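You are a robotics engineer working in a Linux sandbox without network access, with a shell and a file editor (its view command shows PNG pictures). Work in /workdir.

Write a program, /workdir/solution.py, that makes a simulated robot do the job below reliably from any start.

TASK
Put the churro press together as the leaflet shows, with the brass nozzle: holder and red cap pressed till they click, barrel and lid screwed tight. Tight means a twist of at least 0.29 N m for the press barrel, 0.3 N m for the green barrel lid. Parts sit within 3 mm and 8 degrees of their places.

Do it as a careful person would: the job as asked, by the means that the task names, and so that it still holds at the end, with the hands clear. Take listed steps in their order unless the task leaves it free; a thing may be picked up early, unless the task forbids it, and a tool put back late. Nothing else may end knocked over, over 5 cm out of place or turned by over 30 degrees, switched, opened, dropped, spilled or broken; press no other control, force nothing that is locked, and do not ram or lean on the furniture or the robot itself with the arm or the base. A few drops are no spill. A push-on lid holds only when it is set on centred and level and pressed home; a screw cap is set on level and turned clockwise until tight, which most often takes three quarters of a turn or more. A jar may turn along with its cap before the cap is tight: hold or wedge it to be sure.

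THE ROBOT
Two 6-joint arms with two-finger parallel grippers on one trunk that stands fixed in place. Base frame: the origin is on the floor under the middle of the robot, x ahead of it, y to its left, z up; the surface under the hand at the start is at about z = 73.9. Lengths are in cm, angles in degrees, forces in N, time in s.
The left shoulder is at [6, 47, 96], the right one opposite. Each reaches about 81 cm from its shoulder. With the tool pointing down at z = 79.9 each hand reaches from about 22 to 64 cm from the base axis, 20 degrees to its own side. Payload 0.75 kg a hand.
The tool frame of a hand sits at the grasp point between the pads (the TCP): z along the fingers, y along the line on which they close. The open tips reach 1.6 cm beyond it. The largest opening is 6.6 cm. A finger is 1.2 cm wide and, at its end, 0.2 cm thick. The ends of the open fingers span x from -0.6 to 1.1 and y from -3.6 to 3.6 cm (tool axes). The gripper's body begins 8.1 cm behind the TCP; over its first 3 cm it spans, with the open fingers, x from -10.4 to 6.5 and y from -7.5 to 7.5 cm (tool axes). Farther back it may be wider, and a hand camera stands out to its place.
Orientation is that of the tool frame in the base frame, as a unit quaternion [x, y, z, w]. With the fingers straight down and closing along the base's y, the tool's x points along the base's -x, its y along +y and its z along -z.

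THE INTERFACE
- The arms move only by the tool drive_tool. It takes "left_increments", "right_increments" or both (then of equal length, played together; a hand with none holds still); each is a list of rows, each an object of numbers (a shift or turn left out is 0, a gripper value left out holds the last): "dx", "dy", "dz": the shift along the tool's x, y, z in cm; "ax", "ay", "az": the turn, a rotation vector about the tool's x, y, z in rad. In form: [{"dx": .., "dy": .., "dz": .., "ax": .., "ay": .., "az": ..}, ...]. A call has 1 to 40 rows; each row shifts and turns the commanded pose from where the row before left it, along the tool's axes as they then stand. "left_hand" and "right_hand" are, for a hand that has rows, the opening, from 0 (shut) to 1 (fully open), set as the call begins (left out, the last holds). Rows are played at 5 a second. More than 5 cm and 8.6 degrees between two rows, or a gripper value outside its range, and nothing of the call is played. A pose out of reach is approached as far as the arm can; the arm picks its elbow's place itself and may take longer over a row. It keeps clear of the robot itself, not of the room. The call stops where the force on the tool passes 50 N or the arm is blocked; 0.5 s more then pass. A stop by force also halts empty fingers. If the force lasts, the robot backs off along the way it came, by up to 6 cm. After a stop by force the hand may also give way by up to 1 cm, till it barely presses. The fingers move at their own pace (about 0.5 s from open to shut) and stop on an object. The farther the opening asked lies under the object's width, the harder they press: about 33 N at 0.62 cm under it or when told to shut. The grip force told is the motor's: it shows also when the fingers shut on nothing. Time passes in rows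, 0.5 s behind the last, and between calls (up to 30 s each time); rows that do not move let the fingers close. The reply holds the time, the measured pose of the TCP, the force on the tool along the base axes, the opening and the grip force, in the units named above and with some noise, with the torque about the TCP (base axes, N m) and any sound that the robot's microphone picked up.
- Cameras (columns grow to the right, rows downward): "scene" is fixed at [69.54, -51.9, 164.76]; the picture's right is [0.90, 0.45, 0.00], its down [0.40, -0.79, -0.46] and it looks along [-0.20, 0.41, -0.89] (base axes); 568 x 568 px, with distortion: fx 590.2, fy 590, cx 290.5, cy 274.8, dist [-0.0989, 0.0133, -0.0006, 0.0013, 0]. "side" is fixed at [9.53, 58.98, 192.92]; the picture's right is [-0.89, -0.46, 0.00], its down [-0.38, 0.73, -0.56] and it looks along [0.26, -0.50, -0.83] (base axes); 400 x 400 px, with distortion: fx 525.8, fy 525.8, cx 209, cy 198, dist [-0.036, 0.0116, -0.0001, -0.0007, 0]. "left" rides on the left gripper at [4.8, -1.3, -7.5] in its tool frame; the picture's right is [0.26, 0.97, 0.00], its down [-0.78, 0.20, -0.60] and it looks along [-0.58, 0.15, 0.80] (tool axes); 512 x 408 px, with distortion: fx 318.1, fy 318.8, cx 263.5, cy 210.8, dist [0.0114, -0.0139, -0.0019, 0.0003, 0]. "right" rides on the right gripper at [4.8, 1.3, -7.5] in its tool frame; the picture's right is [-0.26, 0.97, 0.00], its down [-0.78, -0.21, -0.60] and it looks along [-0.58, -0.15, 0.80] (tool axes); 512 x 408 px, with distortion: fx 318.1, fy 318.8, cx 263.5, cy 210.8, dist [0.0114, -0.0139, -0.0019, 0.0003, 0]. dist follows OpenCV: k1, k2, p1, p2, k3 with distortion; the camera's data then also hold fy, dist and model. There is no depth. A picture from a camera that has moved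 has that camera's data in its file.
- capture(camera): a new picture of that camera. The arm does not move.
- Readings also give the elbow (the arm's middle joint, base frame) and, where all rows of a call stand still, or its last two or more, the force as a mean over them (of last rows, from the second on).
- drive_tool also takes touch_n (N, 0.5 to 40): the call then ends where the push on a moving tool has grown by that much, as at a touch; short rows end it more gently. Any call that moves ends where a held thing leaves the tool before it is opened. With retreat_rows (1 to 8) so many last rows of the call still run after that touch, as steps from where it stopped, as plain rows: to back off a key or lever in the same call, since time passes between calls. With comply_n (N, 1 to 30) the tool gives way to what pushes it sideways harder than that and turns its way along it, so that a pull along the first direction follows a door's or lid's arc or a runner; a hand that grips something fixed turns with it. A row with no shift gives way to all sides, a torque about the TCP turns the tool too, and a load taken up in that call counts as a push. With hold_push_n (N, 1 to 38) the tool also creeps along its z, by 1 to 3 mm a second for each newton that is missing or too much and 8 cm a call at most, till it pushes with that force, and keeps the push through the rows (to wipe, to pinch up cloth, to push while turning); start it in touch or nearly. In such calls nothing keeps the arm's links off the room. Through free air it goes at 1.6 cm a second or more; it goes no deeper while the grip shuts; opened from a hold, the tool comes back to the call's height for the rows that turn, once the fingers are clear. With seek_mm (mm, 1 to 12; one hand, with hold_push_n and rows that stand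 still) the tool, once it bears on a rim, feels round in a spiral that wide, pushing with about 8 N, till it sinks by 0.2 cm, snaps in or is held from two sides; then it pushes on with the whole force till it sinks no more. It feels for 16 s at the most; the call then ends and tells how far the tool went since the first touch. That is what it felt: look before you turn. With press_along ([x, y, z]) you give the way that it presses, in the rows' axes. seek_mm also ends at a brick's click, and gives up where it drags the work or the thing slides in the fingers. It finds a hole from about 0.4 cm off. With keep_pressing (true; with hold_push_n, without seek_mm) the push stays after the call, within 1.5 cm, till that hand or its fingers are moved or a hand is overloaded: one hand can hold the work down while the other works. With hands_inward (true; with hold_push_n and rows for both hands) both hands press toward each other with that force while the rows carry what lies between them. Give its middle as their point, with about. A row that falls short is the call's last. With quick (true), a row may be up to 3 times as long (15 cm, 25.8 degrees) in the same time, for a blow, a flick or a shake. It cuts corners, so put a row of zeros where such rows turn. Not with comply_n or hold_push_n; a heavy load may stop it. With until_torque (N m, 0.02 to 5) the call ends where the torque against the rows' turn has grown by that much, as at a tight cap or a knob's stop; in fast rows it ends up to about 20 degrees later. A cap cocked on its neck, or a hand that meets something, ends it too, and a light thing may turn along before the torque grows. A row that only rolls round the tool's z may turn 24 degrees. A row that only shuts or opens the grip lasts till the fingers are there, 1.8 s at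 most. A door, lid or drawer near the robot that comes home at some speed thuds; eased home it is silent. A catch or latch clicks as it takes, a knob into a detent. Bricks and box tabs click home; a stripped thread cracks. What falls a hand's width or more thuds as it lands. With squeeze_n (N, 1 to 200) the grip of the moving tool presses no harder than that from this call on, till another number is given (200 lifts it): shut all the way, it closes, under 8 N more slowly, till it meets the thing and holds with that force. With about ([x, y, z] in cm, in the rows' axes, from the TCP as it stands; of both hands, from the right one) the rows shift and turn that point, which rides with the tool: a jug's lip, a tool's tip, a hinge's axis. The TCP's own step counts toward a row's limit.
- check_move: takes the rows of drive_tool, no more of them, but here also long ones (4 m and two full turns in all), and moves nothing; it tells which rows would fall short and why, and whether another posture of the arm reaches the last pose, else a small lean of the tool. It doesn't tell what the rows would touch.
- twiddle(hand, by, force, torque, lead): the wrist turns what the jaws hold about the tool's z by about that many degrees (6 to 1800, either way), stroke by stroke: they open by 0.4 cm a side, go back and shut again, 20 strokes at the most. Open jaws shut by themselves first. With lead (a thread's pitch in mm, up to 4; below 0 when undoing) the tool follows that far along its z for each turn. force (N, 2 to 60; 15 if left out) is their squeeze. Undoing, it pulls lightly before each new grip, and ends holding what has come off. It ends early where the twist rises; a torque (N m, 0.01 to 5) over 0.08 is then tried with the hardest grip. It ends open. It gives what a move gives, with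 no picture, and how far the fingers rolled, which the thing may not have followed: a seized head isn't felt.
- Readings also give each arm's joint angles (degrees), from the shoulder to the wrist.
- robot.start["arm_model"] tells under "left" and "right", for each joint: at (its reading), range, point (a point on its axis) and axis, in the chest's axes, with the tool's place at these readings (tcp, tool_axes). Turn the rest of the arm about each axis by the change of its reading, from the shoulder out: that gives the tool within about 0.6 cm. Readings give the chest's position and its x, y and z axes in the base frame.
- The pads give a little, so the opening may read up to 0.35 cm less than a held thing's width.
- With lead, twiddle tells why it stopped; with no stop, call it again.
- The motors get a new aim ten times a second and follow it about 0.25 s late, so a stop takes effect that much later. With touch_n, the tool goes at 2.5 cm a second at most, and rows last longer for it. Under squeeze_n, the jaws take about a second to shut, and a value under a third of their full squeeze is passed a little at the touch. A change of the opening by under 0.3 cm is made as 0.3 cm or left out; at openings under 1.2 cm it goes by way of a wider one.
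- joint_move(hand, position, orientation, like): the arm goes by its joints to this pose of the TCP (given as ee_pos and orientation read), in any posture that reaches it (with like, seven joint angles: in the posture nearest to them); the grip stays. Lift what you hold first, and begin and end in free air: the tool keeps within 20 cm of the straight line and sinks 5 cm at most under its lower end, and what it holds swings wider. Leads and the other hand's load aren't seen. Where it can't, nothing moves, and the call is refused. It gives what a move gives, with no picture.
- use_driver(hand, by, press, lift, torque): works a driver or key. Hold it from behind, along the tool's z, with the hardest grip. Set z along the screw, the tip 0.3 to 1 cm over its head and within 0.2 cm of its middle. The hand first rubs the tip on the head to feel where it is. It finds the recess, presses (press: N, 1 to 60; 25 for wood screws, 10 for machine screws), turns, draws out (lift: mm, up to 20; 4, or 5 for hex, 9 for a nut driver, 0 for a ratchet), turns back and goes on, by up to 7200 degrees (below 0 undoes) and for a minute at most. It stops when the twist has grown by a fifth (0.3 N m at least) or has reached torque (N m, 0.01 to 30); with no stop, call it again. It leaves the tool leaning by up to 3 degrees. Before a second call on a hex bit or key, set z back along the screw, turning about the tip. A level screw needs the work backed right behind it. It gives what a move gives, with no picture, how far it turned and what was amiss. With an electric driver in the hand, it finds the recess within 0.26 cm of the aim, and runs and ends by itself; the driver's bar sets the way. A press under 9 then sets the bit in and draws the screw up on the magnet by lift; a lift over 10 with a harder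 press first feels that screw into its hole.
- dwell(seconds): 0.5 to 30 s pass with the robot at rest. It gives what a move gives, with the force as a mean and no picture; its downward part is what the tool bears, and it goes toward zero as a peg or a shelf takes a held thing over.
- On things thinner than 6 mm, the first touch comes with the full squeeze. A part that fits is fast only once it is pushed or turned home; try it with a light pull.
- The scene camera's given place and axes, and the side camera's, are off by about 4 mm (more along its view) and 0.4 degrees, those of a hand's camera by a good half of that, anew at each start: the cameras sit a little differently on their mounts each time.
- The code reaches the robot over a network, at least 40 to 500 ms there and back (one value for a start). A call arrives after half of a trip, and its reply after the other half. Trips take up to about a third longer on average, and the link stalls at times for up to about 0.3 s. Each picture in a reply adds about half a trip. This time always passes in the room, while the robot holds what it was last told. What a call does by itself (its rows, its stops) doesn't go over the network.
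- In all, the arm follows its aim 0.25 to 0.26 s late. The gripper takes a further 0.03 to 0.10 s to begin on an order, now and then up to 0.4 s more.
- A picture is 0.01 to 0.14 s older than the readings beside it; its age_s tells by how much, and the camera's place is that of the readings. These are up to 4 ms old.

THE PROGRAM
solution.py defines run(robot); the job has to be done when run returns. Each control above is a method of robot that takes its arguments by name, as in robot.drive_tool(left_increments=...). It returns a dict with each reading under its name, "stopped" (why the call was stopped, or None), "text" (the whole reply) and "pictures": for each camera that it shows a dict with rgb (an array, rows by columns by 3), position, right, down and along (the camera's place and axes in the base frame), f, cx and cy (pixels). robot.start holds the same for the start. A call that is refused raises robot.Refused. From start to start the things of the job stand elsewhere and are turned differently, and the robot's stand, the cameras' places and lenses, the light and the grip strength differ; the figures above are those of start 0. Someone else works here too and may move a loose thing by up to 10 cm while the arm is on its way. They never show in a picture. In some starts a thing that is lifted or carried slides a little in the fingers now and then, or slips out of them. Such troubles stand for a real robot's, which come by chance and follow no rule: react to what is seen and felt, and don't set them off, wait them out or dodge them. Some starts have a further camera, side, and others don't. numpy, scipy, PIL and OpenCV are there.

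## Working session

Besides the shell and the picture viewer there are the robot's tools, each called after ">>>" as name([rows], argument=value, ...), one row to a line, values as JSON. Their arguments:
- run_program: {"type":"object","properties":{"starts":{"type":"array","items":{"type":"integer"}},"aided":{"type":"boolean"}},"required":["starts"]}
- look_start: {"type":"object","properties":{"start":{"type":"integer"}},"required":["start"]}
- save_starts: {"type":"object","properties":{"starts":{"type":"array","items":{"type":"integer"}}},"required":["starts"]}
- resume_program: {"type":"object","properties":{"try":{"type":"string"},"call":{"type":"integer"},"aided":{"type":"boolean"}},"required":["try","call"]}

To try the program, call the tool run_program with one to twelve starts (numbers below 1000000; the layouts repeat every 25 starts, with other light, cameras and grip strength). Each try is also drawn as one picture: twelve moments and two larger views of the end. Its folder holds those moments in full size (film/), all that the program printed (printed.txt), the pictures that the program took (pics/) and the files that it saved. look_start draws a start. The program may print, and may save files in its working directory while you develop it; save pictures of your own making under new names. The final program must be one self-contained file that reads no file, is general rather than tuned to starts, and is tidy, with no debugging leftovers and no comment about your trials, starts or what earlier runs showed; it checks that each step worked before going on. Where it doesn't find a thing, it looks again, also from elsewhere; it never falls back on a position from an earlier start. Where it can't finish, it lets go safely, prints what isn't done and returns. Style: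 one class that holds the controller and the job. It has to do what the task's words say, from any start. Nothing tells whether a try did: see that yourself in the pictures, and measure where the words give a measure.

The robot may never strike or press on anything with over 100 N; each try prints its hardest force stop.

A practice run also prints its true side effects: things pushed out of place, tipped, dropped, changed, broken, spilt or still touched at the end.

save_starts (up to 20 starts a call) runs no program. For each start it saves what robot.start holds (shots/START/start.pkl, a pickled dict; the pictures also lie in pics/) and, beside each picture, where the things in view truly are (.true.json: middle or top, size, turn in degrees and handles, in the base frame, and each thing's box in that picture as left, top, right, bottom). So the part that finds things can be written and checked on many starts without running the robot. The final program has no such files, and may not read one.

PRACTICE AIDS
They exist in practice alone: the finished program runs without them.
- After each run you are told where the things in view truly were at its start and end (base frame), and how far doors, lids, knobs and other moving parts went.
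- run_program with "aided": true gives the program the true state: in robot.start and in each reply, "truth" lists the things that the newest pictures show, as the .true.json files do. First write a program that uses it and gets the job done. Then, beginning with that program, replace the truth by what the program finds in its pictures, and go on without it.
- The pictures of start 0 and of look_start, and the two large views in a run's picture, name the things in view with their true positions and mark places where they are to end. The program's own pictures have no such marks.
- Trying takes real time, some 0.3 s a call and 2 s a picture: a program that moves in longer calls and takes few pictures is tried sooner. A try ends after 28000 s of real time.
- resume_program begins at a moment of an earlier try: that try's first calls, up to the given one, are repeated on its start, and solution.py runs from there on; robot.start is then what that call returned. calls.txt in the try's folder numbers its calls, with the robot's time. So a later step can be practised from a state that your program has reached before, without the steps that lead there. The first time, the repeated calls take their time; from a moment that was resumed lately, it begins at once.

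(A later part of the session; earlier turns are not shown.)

```bash
cd /workdir && sed -n 1,330p src/60_job.py
```

```text
    # ------------------------------------------------------------------ the job

    def reach_in(self, hand, tool, opening):
        """Brings the opened fingers from above to a grasp."""
        self.grip(hand, opening)
        self.move(hand, backed(tool, 2.5), speed=8)
        self.settle(hand, backed(tool, 2.5), 0.15)
        if self.advance(hand, backed(tool, 0.3)) > 0.5:
            raise Setback("something is in the fingers' way")
        self.settle(hand, tool, 0.1, along=0 * Z, tries=4)

    def draw_stand(self):
        """Draws the stand by its ring to the site."""
        route = self.stand_route()
        hand, grasp = self.stand_grasp(route)
        self.travel(hand, backed(route[0] @ grasp, 6))
        if not self.sight("stand", [self.look(hand)]):
            raise Setback("the stand isn't where it was")
        self.reach_in(hand, self.things["stand"] @ grasp, 2.6)
        if not 0.8 < self.grip(hand, 0, wait=5) < 1.7:
            raise Setback("the stand isn't gripped")
        self.p('width', self.opening(hand))
        self.things["stand"] = route[self.drag(hand, np.array(route) @ grasp)]
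        self.grip(hand, 2.4)
        self.move(hand, backed(self.tool(hand), 6), speed=6)
        self.grip(hand, FULL_OPENING)
        self.reseat()
        self.sight("stand", [self.look(hand)], 2, np.arange(-24, 25, 3) * DEG)

    def drag(self, hand, marks):
        """Drags what the hand grips along a row of its poses, and tells at which of them it ends.

        The arm is soft across its own bearing. Where it can't pull hard enough that way, it also rubs to and fro."""
        wish, rub = shifted(self.tool(hand), 0.5 * Z), 0.0
        for _ in range(3 * len(marks)):
            tool = self.tool(hand)
            nearest = np.linalg.norm(marks[:, :2, 3] - tool[:2, 3], axis=1).argmin()
            mark = marks[min(nearest + 2, len(marks) - 1)]
            miss, turn = (mark - tool)[:3, 3] * [1, 1, 0], np.clip(0.6 * yaw_of(mark @ inverse(tool)), -3 * DEG, 3 * DEG)
            if nearest + 2 >= len(marks) and np.linalg.norm(miss) < 0.7:
                break
            across = unit(np.cross(Z, tool[:3, 3] - self.shoulder[hand]))
            outward, lead = np.cross(across, Z), (wish - tool)[:3, 3] @ across
            pull = lead + np.clip(1.5 * miss @ across, -2, 2)
            rub = -np.copysign(1.2, rub) if abs(pull) > 4.3 else 0.0
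            step = ((np.clip(pull, -4.3, 4.3) - lead) * across + np.clip(0.8 * miss @ outward + rub, -1.3, 1.3) * outward
                    + np.clip(0.02 * (self.state[hand + "_force"][2] + 2), -0.1, 0.3) * Z)
            wish = frame(wish[:3, 3] + step, rotation(Z * turn) @ wish[:3, :3])
            self.strive(hand, shifted(wish, -step / 2), wish)
        self.strive(hand, *[shifted(self.tool(hand), (wish - self.tool(hand))[:3, 3] * rest) for rest in (0.6, 0.3, 0)])
        return nearest

    def place_stand(self):
        """Gets the stand to the site. There each hand measures it from three sides, and the left arm's calibration is
        made to agree with the right's."""
        if np.linalg.norm(self.things["stand"][:2, 3] - SITE) > 4 and not self.on_press("holder"):
            self.draw_stand()
        places = []
        for hand in ("right", "left"):
            if not self.sight("stand", self.views_of(hand, carry(self.things["stand"], 6 * Z), 20 + 14 * self.on_press("barrel"))):
                raise Setback("the stand isn't where it should be")
            places.append(self.things["stand"][:3, 3])
        self.error["left"][12:15] += places[0] - places[1]
        self.things["stand"] = frame(places[0], rotation(Z * yaw_of(self.things["stand"])))
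        self.reseat()

    def take(self, name, plan, ways):
        """Looks at a part's place from above and at the part from near, plans anew, and picks it up."""
        hand, before = plan.hand, self.things[name]
        near = backed(before @ plan.grasp, 6.5)
        above = self.within_reach(hand, shifted(near, Z * max(self.table + 19 - near[2, 3], 0)))
        self.park(OTHER[hand])
        self.travel(hand, near if above is None else above)
        self.check_places(hand, [name] + [other for other, _ in self.scene(name, before)])
        self.travel(hand, near)
        self.check_places(OTHER[hand], ["stand"])
        views = [self.look(hand)]
        if not self.sight(name, views):
            raise Setback(f"the {name} isn't where it was")
        for other, pose in self.scene(name, before):
            if "tray" in other and distance_to(self.parts[other].solids, carry(inverse(pose), before[:3, 3])) < 3:
                self.sight(other, views, 0.6)
        plan = self.plan(name, ways, [hand]) or plan
        self.p('TAKE', name, hand, np.arccos(-plan.grasp[2, 2]) / DEG, plan.opening, plan.cost)
        if angle_between((self.things[name] @ plan.grasp)[:3, 0], self.tool(hand)[:3, 0]) > 8 * DEG:
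            self.travel(hand, backed(self.things[name] @ plan.grasp, 6.5))
            self.sight(name, views + [self.look(hand)])
        tool = self.things[name] @ plan.grasp
        self.reach_in(hand, tool, plan.opening)
        x, _, z = self.miss(hand, tool) @ tool[:3, :3]
        self.shut_on(hand, name)
        self.p('width', self.opening(hand), self.state[hand + '_grip_force'], self.miss(hand, tool))
        self.held[hand] = SimpleNamespace(name=name, pose=shifted(inverse(plan.grasp), [x, 0, z]))
        del self.things[name]
        self.move(hand, shifted(tool, plan.lift), speed=4)
        self.check_load(hand)

    def shut_on(self, hand, name):
        if abs(self.grip(hand, 0, wait=6) + 0.1 - STEPS[name].width) > 0.25:
            raise Setback(f"the fingers shut to {self.opening(hand):.2f} cm on the {name}")

    def check_load(self, hand):
        """Finds how the part sits in the fingers: about as before, unless a pose to which it has slid fits clearly better."""
        load, view = self.held[hand], self.look(hand)
        pose, axes, spin = view.tool @ load.pose, view.tool[:3, :3], 0.03 * (self.parts[load.name].turns > 1)
        scene = self.scene(load.name, pose)
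        found = self.home_in(load.name, pose, [view], (0.3, 0.1, 0), [0.3, 0.08, 0.03, 0.01, 0.03, spin], scene, axes=axes)
        pivots = [frame([0.3, 0, 1], rotation(Y * swing)) @ frame([-0.3, 0, -1]) for swing in np.arange(-12, 13, 4) * DEG]
        slid = max((self.home_in(load.name, view.tool @ pivot @ load.pose, [view], (0.7, 0, 1.2),
                                 [0.3, 0.08, 0.3, 0.01, 0.05, spin], scene, axes=axes) for pivot in pivots), key=lambda fit: fit.score)
        self.pload(view, load, found, slid)  # dev
        load.pose = inverse(view.tool) @ (slid if slid.score > found.score + 0.07 else found).pose
        return view

    def bring(self, hand, ways):
        """Carries the held part to just over where the easiest of the ways begins, and tells that way."""
        load = self.held[hand]
        strain, way = self.best_way(hand, load.name, inverse(load.pose), ways)
        if np.isinf(strain):
            raise Setback(f"the {hand} hand can't bring the {load.name} there")
        self.travel(hand, shifted(way[0], Z * max(self.table + 11 - way[0][2, 3], 0.5)) @ inverse(load.pose))
        return way

    def let_go(self, hand):
        """Opens the fingers and draws them back."""
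        load, tool = self.held[hand], self.tool(hand)
        self.strive(hand, tool)
        self.grip(hand, self.opening(hand) + 0.85)
        if load:
            self.things[load.name], self.held[hand] = tool @ load.pose, None
        self.move(hand, backed(tool, 2), speed=3)
        self.grip(hand, FULL_OPENING, wait=1)
        self.move(hand, self.within_reach(hand, backed(tool, 6.5)), speed=6)

    def set_down(self, hand, ways):
        """Puts the held part down on the table."""
        way = self.bring(hand, ways)
        self.check_load(hand)
        over, down = np.array(way) @ inverse(self.held[hand].pose)
        self.move(hand, over, speed=8)
        self.advance(hand, shifted(down, -0.15 * Z))
        self.let_go(hand)

    def slide_in(self, hand, way):
        """Brings the pan in under the ring, lowers it between the rails and pushes it to the stop."""
        self.check_load(hand)
        (beside, over, seat), point = np.array(way) @ inverse(self.held[hand].pose), self.held[hand].pose[:3, 3]
        for pose, within in ((beside, 0.1), (over, 0.04)):
            self.move(hand, pose, speed=5)
            self.settle(hand, pose, within, point)
        self.advance(hand, shifted(over, Z * ((seat - over)[2, 3] - 0.1)), 0.8)
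        self.advance(hand, shifted(seat, 0.3 * self.things["stand"][:3, 0]))

    def line_up(self, hand):
        """Sees the load and the press under it in one picture. Tells how far the press shows beside where it was."""
        name, view = STEPS[self.held[hand].name].on, self.check_load(hand)
        pose = self.things[name]
        found = self.fit(name, pose, [view], [0.15, 0.15, 0.02, 0.002, 0.002, 0.02 * (name == "stand")], self.scene(name, pose))
        self.p('lineup', found.score, found.count, (found.pose - pose)[:2, 3])
        return (found.pose - pose)[:3, 3] * [1, 1, 0] * (found.score > 0.45 and found.count > 25)

    def lower(self, hand, rest):
        """Lowers the load into the press. Where it is held up, it is lifted a little and tried beside that place."""
        load, step = self.held[hand], STEPS[self.held[hand].name]
        height = step.entry - step.rest
        rings = [radius * heading(2 * np.pi * k * stride / count)
                 for radius, count, stride in ((0, 2, 1), (0.14, 5, 2), (0.28, 7, 3)) for k in range(count)]
        for aside in rings:
            goal = shifted(rest, self.line_up(hand) + aside) @ inverse(load.pose)
            over = shifted(goal, (height + 0.35) * Z)
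            self.move(hand, over, speed=3)
            self.settle(hand, over, 0.04, load.pose[:3, 3])
            if self.advance(hand, shifted(goal, max(height - 0.8, -0.15) * Z), 0.45) < 0.5 and height > 0.65:
                self.advance(hand, shifted(goal, -0.15 * Z))
            height = -self.miss(hand, goal)[2]
            self.look(hand)  # dev
            self.p('lower', height, *self.bel(hand), self.F(hand)[0], self.rel(load.name))
            if height < 0.28:
                return
            self.move(hand, shifted(goal, (height + 0.7) * Z), speed=3)
        raise Setback(f"the {load.name} doesn't go in")

    def from_above(self, point, leans=(0,)):
        """The hand, and its pose, that best reach down to a point on the press, leaning outward if they must."""
        options = []
        for lean, hand in itertools.product(np.array(leans) * DEG, ("right", "left")):
            x, y, _ = point - self.shoulder[hand]
            pose = frame(point, tool_axes(np.arctan2(y, x), lean))
            options.append((min(self.leeway(hand, backed(pose, 6)), 4 * DEG), hand, pose))
        return max(options, key=lambda option: option[0])[1:]

    def press(self, name):
        """Presses on a part's top with the fingertips, ever harder, till it clicks."""
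        hand, home = self.from_above(carry(self.seat(name), self.parts[name].height * Z), (0, 5, 10, 15))
        home, clicks = home @ frame([-0.4, 0, -1.6]), self.clicks
        self.park(OTHER[hand])
        self.travel(hand, backed(home, 4))
        self.grip(hand, 3.5 if name == "holder" else 0)
        self.check_places(OTHER[hand], ["stand"])
        self.move(hand, backed(home, 1.8), speed=6)
        self.settle(hand, backed(home, 1.8))
        self.advance(hand, home, 0.7)
        for push in range(4, 64, 4):
            self.strive(hand, home, push=push)
            if self.clicks > clicks or np.linalg.norm(self.state[hand + "_force"]) > 42:
                break
        self.p('push', hand, push, self.miss(hand, home), *self.F(hand))
        self.strive(hand, self.tool(hand))
        self.move(hand, backed(home, 4), speed=6)
        self.grip(hand, FULL_OPENING)
        if self.clicks == clicks:
            raise Setback(f"the {name} doesn't click")
        return hand

    @staticmethod
    def stroke_ends(twists):
        """Whether the twists so far show that the part is firm, that the fingers slip, or that the press turns along."""
        slips = twists.max() > TIGHT and twists[-1] < twists.max() - 0.13
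        return twists[-1] > FIRM or slips or (twists > 1.5 * TIGHT).sum() >= 4 or (twists > TIGHT).sum() >= 10

    def screw(self, name):
        """Turns a part clockwise, stroke by stroke, till it is tight. The steps are short, and shorter once the twist
        rises, since fingers that slip round a tight part lever it over."""
        (hand, middle), peaks = self.from_above(carry(self.seat(name), (10.4 if name == "barrel" else 1.5) * Z)), []

        def rolled(degrees, drop=0.0):
            return spun(middle, degrees * DEG - self.posture(hand, middle)[5]) @ frame([-0.3, 0, drop])

        self.park(OTHER[hand])
        self.travel(hand, backed(rolled(-100), 6))
        self.check_places(OTHER[hand], ["stand"])
        self.reach_in(hand, rolled(-100), FULL_OPENING)
        while max(peaks, default=0) < FIRM - 0.15 and sum(peak > TIGHT for peak in peaks) < 3 and len(peaks) < 10:
            self.move(hand, rolled(0), rolled(-158))
            idle, twists = [], [0.0]
            for angle in (-152, -149, -146):
                self.move(hand, rolled(angle))
                idle.append(self.state[hand + "_moment"][2])
            self.settle(hand, rolled(angle))
            self.shut_on(hand, name)
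            while angle < 145 and not self.stroke_ends(np.array(twists)):
                angle += 2.5 if twists[-1] > 0.11 or len(twists) < 3 else 12
                self.move(hand, rolled(angle, 0.25), speed=2, free=False)
                twists.append(self.state[hand + "_moment"][2] - np.mean(idle))
            self.look(hand)  # dev
            self.p('stroke', np.mean(idle), len(twists), np.array(twists[-12:]), self.miss(hand, rolled(angle)), self.rel(name), self.T('stand')[1] / DEG)
            peaks.append(max(twists))
            self.strive(hand, self.tool(hand))
            self.grip(hand, FULL_OPENING)
        self.move(hand, backed(self.tool(hand), 6), speed=6)
        if max(peaks) < 1.3 * TIGHT:
            raise Setback(f"the {name} doesn't get tight")
        stand = self.things["stand"]
        self.sight("stand", [self.look(OTHER[hand])], 1.0, np.arange(-45, 11, 3) * DEG)
        self.p('standturn', yaw_of(stand) / DEG, yaw_of(self.things["stand"]) / DEG, self.T('stand')[1] / DEG + 90)
        self.things["stand"] = frame([*self.things["stand"][:2, 3], stand[2, 3]], rotation(Z * yaw_of(self.things["stand"])))
        return hand

    def on_press(self, name):
        """Whether a part was last seen or left over the stand's ring."""
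        return name in self.things and np.linalg.norm((self.things[name] - self.things.get("stand", frame()))[:2, 3]) < 4

    def inspect(self, hand, name):
        """Looks at a part on the press, and takes down where it is."""
        seat = self.things[name] = self.seat(name)
        part = self.parts[name]
        views = self.views_of(hand, carry(seat, part.height * Z), 24 if name == "pan" else 15)
        doubt = [0.3, 0.3, 0.3, 0.02, 0.02, 0.05 * (part.turns > 1)]
        found = self.home_in(name, shifted(seat, 0.5 * Z), views, (0.6, 0.6, 0.8), doubt, self.scene(name, seat))
        miss = carry(found.pose, part.height * Z) - carry(seat, part.height * Z)
        self.p('inspect', name, len(views), found.score, found.merit, miss, found.pose[:2, 2] / DEG, self.rel(name))
        if not self.borne_out(name, found):
            del self.things[name]
            raise Setback(f"the {name} isn't on the press")
        self.things[name] = shifted(seat, miss * [1, 1, miss[2] > 0.25])
        if name in ("lid", "disc"):
            self.things["plunger"] = shifted(self.things["plunger"], (self.things[name] - self.things["plunger"])[:3, 3] * [1, 1, 0])
            self.sight("plunger", views, 0.3)

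    def sits(self, name, above=0.0):
        """Whether a part is in its place, or at most so far over it."""
        miss = (self.things[name] - self.seat(name))[:3, 3]
        return np.linalg.norm(miss[:2]) < (0.3 if name == "pan" else 0.8) and miss[2] < above + 0.33

    def put_in(self, name):
        """Fetches a part and puts it in its place. Where no hand can do that at one go, it is first laid aside."""
        ways = self.ways_in(name)
        plan = self.plan(name, ways)
        if not plan:
            aside = self.ways_aside(name)
            plan = aside and self.plan(name, aside)
            if plan:
                self.take(name, plan, aside)
                self.set_down(plan.hand, aside)
                self.find_again(name, carry(self.things.pop(name), self.parts[name].middle)[:2])
                plan = self.plan(name, ways)
        if not plan:
            raise Setback(f"no hand can take the {name}")
        self.take(name, plan, ways)
        way = self.bring(plan.hand, ways)
        self.check_places(OTHER[plan.hand], ["stand"])
        if name == "pan":
            self.slide_in(plan.hand, way)
        else:
            self.lower(plan.hand, way[-1])
        self.let_go(plan.hand)
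        return plan.hand

    def assemble(self, name):
        """One step of the leaflet."""
        if not self.sits(name, STEPS[name].rest * (name in PRESSED + SCREWED)):
            self.clicks = 0
            self.inspect(self.put_in(name), name)
        if name in PRESSED and not (self.clicks and self.sits(name)):
            self.inspect(self.press(name), name)
        if name in SCREWED:
            self.inspect(self.screw(name), name)
        if not self.sits(name):
            raise Setback(f"the {name} doesn't sit in its place")

    def free_hands(self):
        """Puts down what a hand still holds, and draws the hands back from what they touch."""
        for hand, load in self.held.items():
            tool = self.tool(hand)
            if load and self.grip(hand, 0) > 0.6 * STEPS[load.name].width:
                clear = STEPS[load.name].entry + 1
                rise = np.clip((self.seat(load.name) - tool @ load.pose)[2, 3] + clear, 0, clear)
                self.move(hand, shifted(tool, rise * Z * (self.clearance(hand, [tool], 0, load).min() < 0.5)), speed=3)
                if load.name == "pan" and rise:
```

```bash
cd /workdir && sed -n 330,400p src/60_job.py; cat src/50_plan.py
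```

```text
                if load.name == "pan" and rise:
                    self.move(hand, shifted(self.tool(hand), 10 * SIDE[hand] * Y), speed=5)
                self.check_load(hand)
                self.set_down(hand, self.ways_aside(load.name))
            elif load or self.clearance(hand, [tool], self.opening(hand)).min() < 2:
                self.let_go(hand)
            self.grip(hand, FULL_OPENING)

    def get_bearings(self, name):
        """Finds all that is loose, places and measures the stand, and looks at what is on it."""
        self.free_hands()
        fitted = [part for part in STEPS if self.on_press(part)]
        self.find_things([thing for thing, part in self.parts.items() if part.colour and thing not in fitted + self.done])
        self.place_stand()
        for part in self.done[-1:] + [name] * (name in fitted):
            self.inspect(self.nearer_hand(self.things["stand"][1, 3]), part)

    def persist(self, name):
        """Does a step. After a setback it gets its bearings anew and tries again."""
        self.doubted = []
        for attempt in range(TRIES):
            try:
                if attempt or not self.done:
                    self.get_bearings(name)
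                self.checkpoint(name)  # dev
                return self.assemble(name)
            except Setback as setback:
                print(f"Setback with the {name}: {setback}.")
                self.p('SETBACK', setback)
                self.checkpoint()  # dev
        raise Setback(f"the {name} failed {TRIES} times")

    def withdraw(self):
        """Lets go and takes both hands clear, as far as that can be done."""
        with contextlib.suppress(Setback):
            self.free_hands()
        for hand in HANDS:
            with contextlib.suppress(Setback):
                if self.held[hand]:
                    self.advance(hand, shifted(self.tool(hand), (self.table - self.tool(hand)[2, 3]) * Z))
                    self.let_go(hand)
                self.park(hand)

    def run(self):
        try:
            for name in STEPS:
                if name in self.done: continue  # dev
                self.persist(name)
                self.done.append(name)
        except Setback as setback:
            print(f"Not done: {', '.join(name for name in STEPS if name not in self.done)}; {setback}.")
        self.withdraw()

    # ------------------------------------------------------------------ planning

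    def gaps(self, points, skip=()):
        """How far points lie from the table and the things on it."""
        flat = points.reshape(-1, 3)
        gaps = flat[:, 2] - self.table
        for name, pose in self.things.items():
            part = self.parts[name]
            near = np.flatnonzero(np.linalg.norm(flat - carry(pose, part.middle), axis=1) < part.size + 8)
            if len(near) and name not in skip:
                gaps[near] = np.minimum(gaps[near], distance_to(part.solids, carry(inverse(pose), flat[near])))
        return gaps.reshape(points.shape[:-1])

    def clearance(self, hand, poses, opening, load=None, skip=()):
        """The gaps round the hand, and round what it holds, with one row for each of its poses."""
        balls = hand_balls(hand, opening)
        if load:
            points = carry(load.pose, few(self.parts[load.name].edges[:, :3], 120))
            balls = np.vstack([balls, np.c_[points, np.zeros(len(points))]])
        return self.gaps(np.array([carry(pose, balls[:, :3]) for pose in poses]), skip) - balls[:, 3]

    def leeway(self, hand, pose):
        """How far a pose keeps the arm from its limits, a straight elbow and a straight wrist."""
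        q = self.posture(hand, pose)
        return min(self.joint_margin(q), (q[2] - JOINT_LOW[2]) / 4, q[4] - 16 * DEG)

    def strain(self, hand, poses, opening):
        """How awkward a row of poses is for an arm. It is over 50 where one touches something, infinite if out of reach."""
        leeway = min(self.leeway(hand, pose) for pose in poses)
        if leeway < 2 * DEG:
            return np.inf
        q, gaps = np.array([self.posture(hand, pose) for pose in poses]), self.clearance(hand, poses, opening)
        if np.ptp(q, axis=0).max() > 70 * DEG:
            return np.inf
        balls = hand_balls(hand, opening)
        room = np.minimum(0.15 + 0.7 * (1.6 - balls[:, 2]), 1) + balls[:, 3] / 2
        crowding = (np.maximum(1 - gaps / room, 0) ** 2).max(0).sum()
        return 3 * DEG / leeway + 0.08 * (q[:, [3, 5]] ** 2).sum(1).mean() + crowding + 50 * (gaps.min() < 0)

    def within_reach(self, hand, pose, least=0):
        """The pose, drawn toward the shoulder as far as is needed to reach it; None if that doesn't help."""
        inward = unit((self.shoulder[hand] - pose[:3, 3]) * [1, 1, 0])
        nearer = (shifted(pose, inward * gone) for gone in range(least, 25))
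        return next((pose for pose in nearer if self.leeway(hand, pose) > 2 * DEG), None)

    def sweep(self, hand, stops, pitch):
        """Joint angles that lead from the arm's posture through the given ones, each about a pitch from the last."""
        path = [self.joints(hand)]
        for q in stops:
            poses = [self.forward(hand, path[-1] + (q - path[-1]) * s) for s in np.linspace(0, 1, 5)]
            steps = [inverse(a) @ b for a, b in zip(poses, poses[1:])]
            length = sum(max(np.linalg.norm(s[:3, 3]), 30 * np.linalg.norm(rotation_vector(s[:3, :3]))) for s in steps)
            shares = np.linspace(0, 1, int(length / pitch) + 2)[1:]
            path += list(path[-1] + np.outer(shares - 0.11 * np.sin(2 * np.pi * shares), q - path[-1]))
        return path[1:]

    def travel(self, hand, goal):
        """Goes to a pose by the lowest way that keeps the hand and its load clear of things."""
        start, ways = self.tool(hand), []
        for height, inward in [(-10, 0), *itertools.product((14, 20, 26, 32, 38, 44), (0, 10))]:
            vias = [self.within_reach(hand, shifted(pose, Z * max(self.table + height - pose[2, 3], 0)), inward)
                    for pose in (start, goal) if inward or self.table + height > pose[2, 3]]
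            stops = [self.motor_angles(hand, pose, self.posture(hand, pose)) for pose in [*vias, goal] if pose is not None]
            if self.joint_margin(stops[-1]) < -2 * DEG:
                raise Setback(f"the {hand} arm can't reach {goal[:3, 3].round(1)}")
            poses = np.array([start] + [self.correction(hand, q) @ self.forward(hand, q) for q in self.sweep(hand, stops, 1.5)])
            gaps = self.clearance(hand, poses, self.opening(hand), self.held[hand]).min(1)
            near_ends = [gaps[end] - 0.2 + 0.15 * np.linalg.norm(poses[:, :3, 3] - poses[end, :3, 3], axis=1) for end in (0, -1)]
            ways.append(((gaps - np.minimum(np.minimum(*near_ends), 3)).min(), gaps.min() - min(gaps[0], 0.3), stops))
            if ways[-1][0] >= 0:
                break
        _, gap, stops = max(ways, key=lambda way: way[0])
        if gap < -0.2:
            raise Setback(f"the {hand} arm has no clear way to {goal[:3, 3].round(1)}")
        self.follow(hand, self.sweep(hand, stops, 2.2 if self.held[hand] else 2.8))

    def seat(self, name):
        """Where a part belongs."""
        step, stand = STEPS[name], self.things["stand"]
        x, y, _ = carry(self.things[step.on], [-0.95 * (name == "pan"), 0, self.parts[step.on].height])
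        return frame([x, y, stand[2, 3] + step.height], stand[:3, :3])

    def reseat(self):
        """What has been fitted goes where the stand goes."""
        for name in self.done if "stand" in self.things else ():
            self.things[name] = self.seat(name)

    def ways_in(self, name):
        """The rows of poses by which a part can come to its seat: the pan from the side, the others from above."""
        seat, over = self.seat(name), Z * STEPS[name].entry
        if name == "pan":
            return [[seat @ frame(over + [-0.5, side, 0.6]), seat @ frame(over + [-0.5, 0, 0.6]), seat] for side in (9.5, -9.5)]
        spins = np.arange(0, 360, 180 if name == "holder" else 15) * DEG
        return [[shifted(spun(seat, spin), up) for up in (over + 1.2 * Z, STEPS[name].rest * Z)] for spin in spins]

    def best_way(self, hand, name, grasp, ways):
        """Of the ways that a part can go, the one that is easiest with this grasp: its strain and the part's poses."""
        opening = min(STEPS[name].width + 1, FULL_OPENING)
        return min(((self.strain(hand, [pose @ grasp for pose in way], opening), way) for way in ways), key=lambda pair: pair[0])

    def grasps(self, hand, name, higher):
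        """The ways to grip a part as it rests: how unfavourable each is, and the tool's pose in the part's frame.

        The pan is taken by its handle, the seal by its wall, and the others across their axes."""
        pose, tips = self.things[name], STEPS[name].tips
        if pose[2, 2] > 0.7:
            for spin, lean in grid(np.arange(0, 360, 180 if name == "pan" else 15), (0, 10, 20, 30, 40, -10, -20, -30)) * DEG:
                axes = tool_axes(spin, lean)
                contact = [-6.6 * (name == "pan"), 0, tips + higher + 0.5 * np.cos(lean) + 0.5 * abs(np.sin(lean))]
                yield 1.5 * abs(lean), frame(contact - axes @ [0.3, -2.12 * SIDE[hand] * (name == "seal"), 1.1], axes)
        else:
            across, levels = np.arctan2(pose[2, 1], pose[2, 0]), (4.5, 6.5, tips + 0.9) if tips > 5 else (tips + 0.35,)
            for roll, half, lean, level in grid((0, 12, 24, -12, -24), (0, 180), np.r_[30:150:10, -30:-150:-10], levels):
                axes = tool_axes(across + (half + roll) * DEG, lean * DEG)
                drawback = (abs(lean) + 2 * abs(roll)) * DEG + 0.1 * abs(level - self.parts[name].middle[2])
                yield drawback, frame(level * Z - axes @ [0.3, 0, 0.6 + 1.3 * higher], axes)

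    def plan(self, name, ways, hands=HANDS):
        """The hand and the grasp with which a part is best taken and brought along one of the ways, or None.

        Where room is short, the fingers open less, or grip higher."""
        width, lift, best, least = STEPS[name].width, Z * (5 if name == "nozzle" else 2.5), None, 50
        options = [(penalty + drawback, hand, grasp, min(width + room, FULL_OPENING))
                   for penalty, (room, higher) in enumerate(((1.8, 0), (1.0, 0), (1.2, 0.42)))
                   for hand in hands for drawback, grasp in self.grasps(hand, name, higher)]
        for cost, hand, grasp, opening in sorted(options, key=lambda option: option[0]):
            if cost + 0.3 > least:
                break
            tool = self.things[name] @ grasp
            cost += self.strain(hand, [backed(tool, 6.5), backed(tool, 2), tool, shifted(tool, lift)], opening)
            if cost < least:
                gap = min(self.clearance(hand, [tool], shut, skip=(name,)).min() for shut in (width, (width + opening) / 2))
                cost += self.best_way(hand, name, grasp, ways)[0] + 10 * max(0.15 - gap, 0) + 50 * (gap < 0)
            if cost < least:
                least, best = cost, SimpleNamespace(hand=hand, grasp=grasp, opening=opening, lift=lift, cost=cost)
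        return best

    def ways_aside(self, name):
        """The rows of poses by which a part can be put down on the bare table, upright or as it lies, such that a hand
        can then fit it."""
        things, part, options = dict(self.things), self.parts[name], []
        poses = self.resting(name, 0)[::4] + (self.resting(name, part.lying)[::4] if part.lying else [])
        for place, pose in itertools.product(grid([29], [-24, 22], [self.table]), poses):
            pose = self.things[name] = shifted(pose, place)
            free = self.gaps(carry(pose, few(part.edges[:, :3], 60)) + 0.5 * Z, (name,)).min() > 0.4
            onward = free and self.plan(name, self.ways_in(name), ["left" if place[1] > 0 else "right"])
            for spin in np.arange(0, 360, 360 if name == "pan" else 180 if name == "holder" else 12) * DEG if onward else ():
                options.append([shifted(spun(pose, spin), 3 * Z), spun(pose, spin)])
        self.things = things
        return options

    def stand_route(self):
        """The poses by which the stand goes, clear of the trays, to where both hands reach it, and ends up square."""
        start, yaw = self.things["stand"][:3, 3], yaw_of(self.things["stand"])
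        square, rim = np.pi * round(yaw / np.pi), few(self.parts["stand"].solids[0].edges[:, :3], 70) * [1, 1, 0] + 0.9 * Z

        def tightness(poses, room):
            points = np.array([carry(pose, rim) for pose in poses])
            return np.maximum(room - self.gaps(points, ("stand", *self.done)).min(1), 0) ** 2

        def route(via):
            corners = np.array([start, via, site])
            gone = np.cumsum(np.linalg.norm(np.diff(corners, axis=0, prepend=corners[:1]), axis=1))
            poses = [frame([np.interp(s, gone, column) for column in corners.T], rotation(Z * np.interp(s, (0, 12), (yaw, square))))
                     for s in np.linspace(0, gone[-1], int(gone[-1] / 0.7) + 2)]
            return gone[-1] + 7 * tightness(poses, 1.5).sum(), poses

        sites = grid(np.arange(28.4, 32, 0.3), np.arange(-4, 1, 0.5), start[2:])
        costs = 20 * tightness([frame(site, rotation(Z * square)) for site in sites], 1.0) + np.linalg.norm(sites[:, :2] - SITE, axis=1)
        site = sites[costs.argmin()]
        vias = grid(np.arange(27, 45, 1.5), start[1] + np.arange(-4, 4.1), start[2:])
        return min(map(route, vias), key=lambda pair: pair[0])[1]

    def stand_grasp(self, route):
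        """The hand, and its pose in the stand's frame, that can best draw the stand by its ring's wall."""
        plans = []
        choices = grid((-75, -65, -55, -45, 45, 55, 65, 75), (-90, 90), range(-40, 41, 5)) * DEG
        for hand, (bearing, spin, lean) in itertools.product(HANDS, choices):
            axes = tool_axes(bearing + spin, lean)
            grasp = frame(3.1 * heading(bearing) + 7.8 * Z - axes @ [0.3, 0, 0.6], axes)
            cost = sum(self.strain(hand, [backed(route[end] @ grasp, back) for back in (6, 1.2)], 2.6) for end in (0, -1))
            if cost < 50 and min(self.leeway(hand, pose @ grasp) for pose in route) > 3 * DEG:
                plans.append((cost + abs(lean) + 2 * abs(bearing), hand, grasp))
        if not plans:
            raise Setback("no hand reaches the stand")
        return min(plans, key=lambda plan: plan[0])[1:]
```

```bash
cd /workdir && cat src/45_find.py; cat src/14_parts.py
```

```text
    # ------------------------------------------------------------------ finding things

    def resting(self, name, tilt):
        """A part's poses at each heading when it rests, so tilted, with its middle over the origin."""
        part, poses = self.parts[name], []
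        count = part.turns if tilt in (0, 180) else 32
        for yaw in np.arange(count) * 2 * np.pi / count:
            axes = rotation(Z * yaw) @ rotation(Y * tilt * DEG)
            poses.append(frame(-(axes @ part.middle) * [1, 1, 0] - Z * (part.edges[:, :3] @ axes[2]).min(), axes))
        return poses

    def home_in(self, name, pose, views, span, doubt, scene=(), turns=(0,), axes=np.eye(3)):
        """Searches within a span along each of the axes, and at these turns about the vertical, then fits the part."""
        centre = carry(pose, self.parts[name].middle)
        pitch = min((np.linalg.norm(view.camera[:3, 3] - centre) for view in views), default=40) / 150
        shifts = grid(*[np.linspace(-s, s, 2 * min(round(s / pitch), 45) + 1) for s in span]) @ axes.T
        best = []
        for turn in turns:
            turned = frame(centre - rotation(Z * turn) @ centre, rotation(Z * turn)) @ pose
            edges, colour = self.match(name, turned, shifts, views, scene, pieces=150)
            merit = edges * (0.3 + colour)
            best.append((merit.max(), shifted(turned, shifts[merit.argmax()])))
        found = self.fit(name, max(best, key=lambda pair: pair[0])[1], views, doubt, scene, axes)
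        found.edges, found.colour = (value[0] for value in self.match(name, found.pose, np.zeros((1, 3)), views, scene))
        found.merit = found.edges * (0.3 + found.colour)
        return found

    def crowds(self, name, pose):
        """Whether the part would lie deep in another thing there."""
        spots = carry(pose, self.parts[name].spots)
        return any(np.mean(distance_to(self.parts[other].solids, carry(inverse(place), spots)) < 0.15) > 0.3
                   for other, place in self.things.items() if other != name and "tray" not in other + name)

    def search(self, name, views, tilt, low, high):
        """The best fit of a part, resting at this tilt, anywhere between two corners of the table."""
        part, poses, hits, fits = self.parts[name], self.resting(name, tilt), [], []
        pitch, height = (1.0, 0.0) if part.size > 10 else (0.5, 0.75 * TRAY_FLOOR)
        tile = grid(*[np.arange(-7.5, 8) * pitch] * 2, [0])
        rough = poses[:1] if part.size < 5 and tilt in (0, 180) else poses
        for centre in grid(*[np.arange(a, b, 16 * pitch) + 8 * pitch for a, b in zip(low, high)], [self.table + height]):
            near = self.best_views(views, centre + tile, 5)
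            for pose in rough:
                edges, colour = self.match(name, shifted(pose, centre), tile, near, pieces=60)
                merit = edges * (0.3 + colour)
                hits.append((merit.max(), shifted(pose, centre + tile[merit.argmax()])))
        hits = [hit for hit in sorted(hits, key=lambda hit: -hit[0])[:60] if not self.crowds(name, hit[1])]
        turns = np.linspace(-np.pi, np.pi, 2 * len(poses) // len(rough) + 1) / len(rough) if len(poses) > 1 else (0,)
        doubt = [0.3, 0.3, 0.3, *[0.03 if tilt else 0.005] * 2, 0.05 * (len(poses) > 1)]
        least = 0.5 * hits[0][0] if hits else 0
        while hits and len(fits) < 6 and hits[0][0] >= least:
            pose = hits[0][1]
            near = self.best_views(views, carry(pose, part.spots), 8)
            fits.append(self.home_in(name, pose, near, (pitch, pitch, height), doubt, self.scene(name, pose), turns))
            hits = [hit for hit in hits if np.linalg.norm(carry(hit[1], part.spots) - carry(pose, part.spots), axis=1).max() > 3]
        return max(fits, key=lambda found: found.merit, default=None)

    def best_views(self, views, points, count):
        """The views that show most of these points, and from nearest."""
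        worth = [self.at_pixels(view.clear, self.project(view, points)).mean()
                 / np.linalg.norm(view.camera[:3, 3] - points.mean(0)) for view in views]
        return [views[i] for i in np.argsort(worth)[::-1][:count] if worth[i] > 0]

    def find_leaflet(self):
        """The leaflet is the steep plane that holds most of the features high over the table."""
        points = self.cloud - self.table * Z
        points = points[(points[:, 2] > 3) & (points[:, 2] < 28) & (points[:, 0] > 58) & (points[:, 0] < 90)]
        basis, dice = np.c_[np.ones(len(points)), points[:, 1:]], np.random.default_rng(0)
        trios = [dice.choice(len(points), 3, replace=False) for _ in range(200 if len(points) > 3 else 0)]
        on_plane = max((np.abs(basis @ np.linalg.lstsq(basis[trio], points[trio, 0], rcond=None)[0] - points[:, 0]) < 0.3
                        for trio in trios), key=np.sum, default=np.zeros(1))
        if on_plane.sum() >= 15:
            x, slant, lean = np.linalg.lstsq(basis[on_plane], points[on_plane, 0], rcond=None)[0]
            y = np.percentile(points[on_plane, 1], (1, 99)).mean()
            axes = rotation(-Z * np.arctan(slant)) @ rotation(Y * np.arctan(lean))
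            self.things["leaflet"] = frame([x + slant * y, y, self.table], axes)

    def scene(self, name, pose):
        """The things, resting or held, that may hide a part at this pose."""
        loads = [(load.name, self.tool(hand) @ load.pose) for hand, load in self.held.items() if load]
        return [(other, place) for other, place in [*self.things.items(), *loads] if other != name and self.parts[other].colour
                and np.linalg.norm((carry(place, self.parts[other].middle) - pose[:3, 3])[:2]) < self.parts[other].size + 12]

    def borne_out(self, name, found):
        """Whether a fit is too good for chance. Long straight edges fit by chance more easily."""
        return found.score > (0.45 if self.parts[name].size > 7.5 else 0.34)

    def sight(self, name, views, span=1.0, turns=(0,)):
        """Updates the pose of a thing from views of its place. Tells whether it is still there."""
        part, pose = self.parts[name], self.things[name]
        tilt = 0.04 if name == "nozzle" or abs(pose[2, 2]) < 0.7 else 0.004
        doubt = [0.5, 0.5, 0.15, tilt, tilt, 0.05 * (part.turns > 1 or abs(pose[2, 2]) < 0.7)]
        found = self.home_in(name, pose, views, (span, span, 0), doubt, self.scene(name, pose), turns)
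        self.p('sight', name, found.score, found.edges, found.colour, (found.pose - pose)[:3, 3], self.off(name, found.pose))
        there = self.borne_out(name, found) and found.colour > 0.12
        if there:
            self.things[name] = found.pose
        return there

    def check_places(self, hand, names):
        """Makes sure that nobody has moved these things, as far as the hand sees them. Each is doubted once a step."""
        view = self.look(hand)
        for name in (name for name in names if name not in self.done + self.doubted):
            pose = self.things[name]
            found = self.fit(name, pose, [view], [0.3, 0.3, 0.1, 0.004, 0.004, 0.01], self.scene(name, pose))
            self.p('place', name, found.score, found.count)
            if found.count > 60 and not self.borne_out(name, found):
                self.doubted.append(name)
                raise Setback(f"the {name} isn't where it was")

    def find(self, name, views, low, high, tilts):
        """Searches the views for a thing between two corners of the table. Tells whether it is there."""
        fits = [self.search(name, views, tilt, low, high) for tilt in tilts]
        found = max(filter(None, fits), key=lambda fit: fit.merit * fit.score * (3 + fit.pose[2, 2]), default=None)
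        self.p('find', name, *[np.array([f.merit, f.score]) for f in fits if f], self.off(name, found and found.pose))
        if found and found.merit > 0.18 and self.borne_out(name, found):
            self.things[name] = found.pose
        return name in self.things

    def tilts(self, name):
        """The tilts, in degrees, at which a thing can rest."""
        return [0, *filter(None, [self.parts[name].lying])]

    def find_things(self, names):
        """Surveys the table and finds these things: near where they were, or on their tray's side of the stand, else
        anywhere in new views."""
        views, before, missing = self.survey(), {name: self.things.pop(name, None) for name in names}, {}
        self.things["platform"] = frame(self.table * Z)
        self.find_leaflet()
        for name, pose in before.items():
            side = 0 if name == "stand" else 1 if name in ("left_tray", "pan", "seal", "nozzle", "steel_nozzle") else -1
            place = np.array([51, self.things.get("stand", frame(6 * Y))[1, 3] + 24 * side])
            place = place if pose is None else carry(pose, self.parts[name].middle)[:2]
            if not self.find(name, views, place - [16, 20], place + [16, 20], self.tilts(name)):
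                missing[name] = place
        self.reseat()
        for name, place in missing.items():
            self.find_again(name, place)

    def find_again(self, name, place):
        """Looks for a thing in new views, round a place and then all over the table, and makes sure of it from near."""
        views = []
        for places in (np.array([place]), grid((28, 52), (-42, -14, 14, 42))):
            for x, y in places:
                views += self.views_of(self.nearer_hand(y), np.array([x, y, self.table]), 36, ((-50, 5), (0, 15), (50, 5)))
            if self.find(name, views, places.min(0) - 15, places.max(0) + 15, self.tilts(name)):
                middle = carry(self.things[name], self.parts[name].middle)
                self.reseat()
                if self.sight(name, self.views_of(self.nearer_hand(middle[1]), middle, 24) or views):
                    return
                del self.things[name]
        if name in STEPS or name == "stand":
            raise Setback(f"the {name} isn't to be found")

    def nearer_hand(self, y):
        """The hand that looks at things on this side of the table."""
        hand = "left" if y > 0 else "right"
        return OTHER[hand] if self.held[hand] else hand


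def press_parts():
    """The things on the table. Each frame lies in the thing's underside, the stand's on the axis of its ring."""
    red, green, blue, steel = (0.95, -0.4), (-0.3, -0.3), (-0.22, 0.12), (0.07, -0.17)
    nozzle = solid([(0.8, 0), (1.1, 1), (1.1, 3.85), (1.8, 3.85), (1.8, 4.7), (1.2, 4.7)], [(1.2, 4.3), (0, 4.3), (0, 0)])

    def tray(length):
        return solid([(1, 0), (1, 1.2)], [(0.5, 1.2), (0.5, TRAY_FLOOR), (0, TRAY_FLOOR), (0, 0)], half=(10, length / 2 - 1))

    return dict(
        stand=shape(
            solid([(1.7, 0.4), (1.7, 1.45), (1.5, 1.62)], [(0, 1.62), (0, 0.4)], (1.02, 0), (6.8, 5.3)),
            solid([(3.73, 6.65), (3.73, 8.7), (2.48, 8.7), (2.48, 6.65)]),
            box((-6.2, 4.6), (4.58, 5.3), (1.6, 2.35)), box((-6.2, 4.6), (-5.3, -4.58), (1.6, 2.35)),
            box((4.1, 4.6), (-4.7, 4.7), (1.6, 2.35)),
            box((5.2, 8.3), (-1.8, 1.8), (1.5, 7.8), seen=False), box((3.3, 6), (-1.6, 1.6), (6.6, 7.8), seen=False),
            colour=green, turns=48),
        left_tray=shape(tray(27), box((-6, 8), (-9.5, -3.5), (0.5, 4.6)), colour=blue, turns=72),
        right_tray=shape(tray(29), colour=blue, turns=72),
        pan=shape(
            solid([(0.8, 0.05), (0.8, 1.5), (0.62, 1.5)], [(0.62, 0.2), (0, 0.2), (0, 0)], (0, 0), (4.2, 3.7)),
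            box((-8.6, -5.15), (-1, 1), (0.35, 2.72)), colour=steel, turns=40),
        barrel=shape(
            solid([(2.5, 0), (2.83, 0), (2.83, 2.3), (2.45, 2.7), (2.45, 11.5), (2.15, 11.5)], [(2.15, 2.3), (2.5, 2.3)]),
            colour=steel, lying=92.5),
        lid=shape(
            solid([(2.5, 0), (2.87, 0), (2.87, 1.4), (2.6, 1.7), (1.1, 1.7), (1.1, 2.1), (0.67, 2.1)], [(0.67, 1.3), (2.5, 1.3)]),
            colour=green),
        disc=shape(solid([(2.55, 0), (2.8, 0.3), (2.8, 1.2), (2.4, 1.55), (0.45, 1.6)], [(0.45, 0)]), colour=(0.3, -0.25)),
        seal=shape(solid([(2.35, 0), (2.35, 0.9), (1.9, 0.9), (1.9, 0)]), colour=red),
        cap=shape(solid([(1.1, 0), (1.1, 1.0), (0.9, 1.4), (0.5, 1.6)], [(0, 1.6), (0, 1), (0.4, 1), (0.4, 0)]),
                  colour=red, lying=90),
        holder=shape(
            solid([(2.4, 0), (2.4, 3.4), (1.35, 3.4), (1.2, 3.25)], [(1.2, 0)]),
            box((-0.5, 0.5), (2.3, 3.6), (0.9, 1.7)), box((-0.5, 0.5), (-3.6, -2.3), (0.9, 1.7)),
            colour=steel, turns=24, lying=90),
        plunger=shape(
            solid([(2.05, 0), (2.05, 1.3), (0.9, 1.3), (0.6, 1.8), (0.6, 11.3), (0.4, 11.3), (0.4, 13.7)], [(0, 13.7), (0, 0)]),
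            colour=steel, lying=97.6),
        steel_nozzle=shape(nozzle, colour=steel, above=4.5),
        nozzle=shape(nozzle, colour=(0.27, -0.8), above=4.5, lying=76),
        leaflet=shape(box((-0.3, 12), (-25, 25), (-5, 29))),
        platform=shape(box((-20, 17.5), (-60, 60), (0, 8.5))))


def finger_corners(opening):
    """The corners of the two fingers' hulls in the tool's frame."""
    corners = np.array([(x, y, 1.6) for x in (-0.1, 1.1) for y in (0, 0.25)]
                       + [(x, y, -5.3) for x in (-3.4, 2.6) for y in (0.4, 2.4)]) + opening / 2 * Y
    return corners, corners * [1, -1, 1]


def hand_balls(hand, opening):
    """Rows of x, y, z and radius, in the tool's frame, that cover the fingers, the palm, the camera and the wrist."""
    fingers = np.array([(1 - s) * ((1 - t) * c[i] + t * c[i + 2]) + s * ((1 - t) * c[i + 4] + t * c[i + 6])
                        for c in finger_corners(opening) for i in (0, 1)
                        for s in np.linspace(0, 1, 8) ** 1.5 for t in (0, 0.5, 1)])
    return np.vstack([np.c_[fingers, np.zeros(len(fingers))],
                      grid([-2.2, 1.4], np.array([-1, 1]) * (opening / 2 + 1.4), [-6.7], [1.3]),
                      grid([-2.5, 0, 2.5], np.linspace(-6.5, 6.5, 7), [-9.2], [1.2]),
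                      grid([-9, -7, -5], [-2, 0, 2], [-9.6, -12], [1.5]),
                      grid([0], [0], [-14, -17, -20], [4.5]), [[4.8, -1.3 * SIDE[hand], -8.3, 2.8]]])
```

```bash
cd /workdir && cat dev/devtail.py; cat log.sh; cat dev/raw.py; ls runs | tail -15
```

```text
import pickle, os, time, traceback, sys
def light(v): return SimpleNamespace(**{k:x for k,x in v.__dict__.items() if k in('hand','rgb','q','opening','read_tool','read_camera','lens','camera','tool','n','truth','tag')})
RAW=[]
class Dev(ChurroPress):
    def __init__(s, robot):
        s.ncall=0; s.saved=[]; s.logf=open('dev.txt','a'); s.truth={}
        s.note_truth(robot.start)
        ChurroPress.__init__(s, robot)
    def note_truth(s,r):
        for t in r.get('truth',[]) or []: s.truth[t['name']]=t
    def p(s,*a):
        np.set_printoptions(precision=2,suppress=True,linewidth=200)
        print('[%d %.0fs]'%(s.ncall,s.state['t']),*[round(float(x),2) if isinstance(x,(float,np.floating)) else x for x in a],file=s.logf,flush=True)
    def call(s,name,**k):
        r=ChurroPress.call(s,name,**k); s.ncall+=1; s.note_truth(r)
        for h in HANDS:
            if h+'_increments' in k: RAW.append(dict(n=s.ncall,hand=h,aim=s.aim[h],read=s.reading(h),q=s.joints(h),F=np.r_[r[h+'_force'],r[h+'_moment']],load=s.held[h] and s.held[h].name,by=[f.name for f in traceback.extract_stack()[-7:-2]],way=sys._getframe(2).f_locals.get('way'),free=sys._getframe(2).f_locals.get('free')))
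        if name!='capture':
            extra=[l for l in r['text'].split('\n') if l and not l.startswith(('t:','left_','right_','chest','left joints','right joints'))]
            if extra and not(len(extra)==1 and extra[0].startswith('stops so far')): s.p('   >>',name,{a:b for a,b in k.items() if 'increments' not in a},extra)
        return r
    def look(s,hand):
        v=ChurroPress.look(s,hand); v.n=s.ncall; v.truth=dict(s.truth); v.tag=getattr(s,'tag',''); s.saved.append(light(v)); return v
    def checkpoint(s,name=''):
        D={k:v for k,v in s.__dict__.items() if k not in('robot','logf','saved','parts')}
        for k in('views','overview'):
            if k in D: D[k]=[light(v) for v in D[k]]
        D['matches']=[]; D['views']=[]
        pickle.dump(D,open(f'ck_{s.ncall}.pkl','wb')); s.p('CHECKPOINT',name)
    def restore(s,path):
        st=s.state; s.__dict__.update(pickle.load(open(path,'rb'))); s.state=st
    def finish(s):
        pickle.dump((RAW,{k:v for k,v in s.robot.start.items() if k!='pictures'}),open('raw.pkl','wb'))
        pickle.dump((s.saved,dict(table=s.table,error=s.error,shoulder=s.shoulder,cloud=getattr(s,'cloud',None))),open('views.pkl','wb'))
    def T(s,name):
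        if not s.truth: return 0,0,0
        t=s.truth[[n for n in s.truth if name in n][0]]; return np.array(t['centre']),t['yaw']*DEG,t['tilt']
    def F(s,h): return np.array(s.state[h+'_force']),np.array(s.state[h+'_moment'])
    def move(s,h,*g,**k):
        m=s.miss(h,g[-1]); ChurroPress.move(s,h,*g,**k)
        with open('moves.txt','a') as f: print(s.ncall,h[0],m,'->',s.miss(h,g[-1]),k.get('free',True)*1,s.bias[h]/DEG,s.band[h]/DEG,file=f)
    def rel(s,n):
        N=dict(pan='drip pan',holder='nozzle holder',nozzle='brass star nozzle',seal='red seal ring',barrel='press barrel',plunger='plunger',lid='green barrel lid',disc='wooden palm disc',cap='red end cap')
        if N[n] not in s.truth: return None
        t=s.truth[N[n]]; S=s.truth['green press stand']; R=rotation(Z*(S['yaw']+90)*DEG)
        return 'true',R.T@(np.array(t['centre'])-S['centre'])+[1+1.8*(n=='pan'),0,4.35-t['size'][2]/2],t['yaw']-S['yaw'],t['tilt']
    def off(s,n,P=0):
        N=dict(stand='green press stand',pan='drip pan',holder='nozzle holder',nozzle='brass star nozzle',seal='red seal ring',barrel='press barrel',plunger='plunger',lid='green barrel lid',disc='wooden palm disc',cap='red end cap',steel_nozzle='plain steel nozzle',left_tray='nozzle tray',right_tray='plunger tray')
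        if P is None or N[n] not in s.truth: return ''
        P=s.things[n] if np.ndim(P)==0 else P; t=s.truth[N[n]]
        return 'off',carry(P,[{'stand':1,'pan':-1.8}.get(n,0),0,t['size'][2]/2])-t['centre'],'tilt',round(angle_between(P[:3,2],Z)/DEG),t['tilt']
    def pload(s,view,load,found,slid):
        f=slid if slid.score>found.score+.07 else found; new=inverse(view.tool)@f.pose
        s.p('load',load.name,found.score,slid.score,(new-load.pose)[:3,3],rotation_vector(new[:3,:3]@load.pose[:3,:3].T)/DEG,s.off(load.name,f.pose))
    def bel(s,h):
        P=inverse(s.things['stand'])@s.tool(h)@s.held[h].pose; return 'believed',P[:3,3],P[:2,2]/DEG
def begin(d,run=None):
    s=int(os.getcwd().split('start')[-1])
    if run: d.restore(f'/workdir/runs/{run[0]:03d}_start{s}/ck_{run[1]}.pkl')
    else: d.restore(f'/workdir/runs/012_start{s}/ck_42.pkl'); d.things=pickle.load(open(f'/workdir/ck/things{s}.pkl','rb'))
def run(robot):
    d=Dev(robot)
    try: experiment(d)
    except Exception: traceback.print_exc(); d.p(traceback.format_exc())
    finally: d.finish()
#!/bin/sh
# log.sh [run number] : prints dev.txt compactly
r=$(ls -d /workdir/runs/${1}* | tail -1); echo $r; sed -e 's/array(//g; s/np.float64//g; s/[(),'"'"']//g; s/  */ /g; s/\[ /[/g; s/ \]/]/g' $r/dev.txt | cut -c1-${2:-200}
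exec(open('/workdir/dev/off.py').read())
RAW,st=pickle.load(open(f'runs/{sys.argv[1]}/raw.pkl','rb'))
for r in RAW:
    if int(sys.argv[2])<=r['n']<=int(sys.argv[3]): print(r['n'],r['hand'][0],r['by'][-2][:6],r['read'][:3,3].round(1),(r['aim']-r['read'])[:3,3].round(1),r['F'][:3].round(),r['F'][3:].round(1))
033_start16
033_start2
033_start3
033_start4
033_start6
033_start7
033_start8
033_start9
034_start6
035_start0
035_start13
035_start16
035_start6
035_start8
035_start9
```

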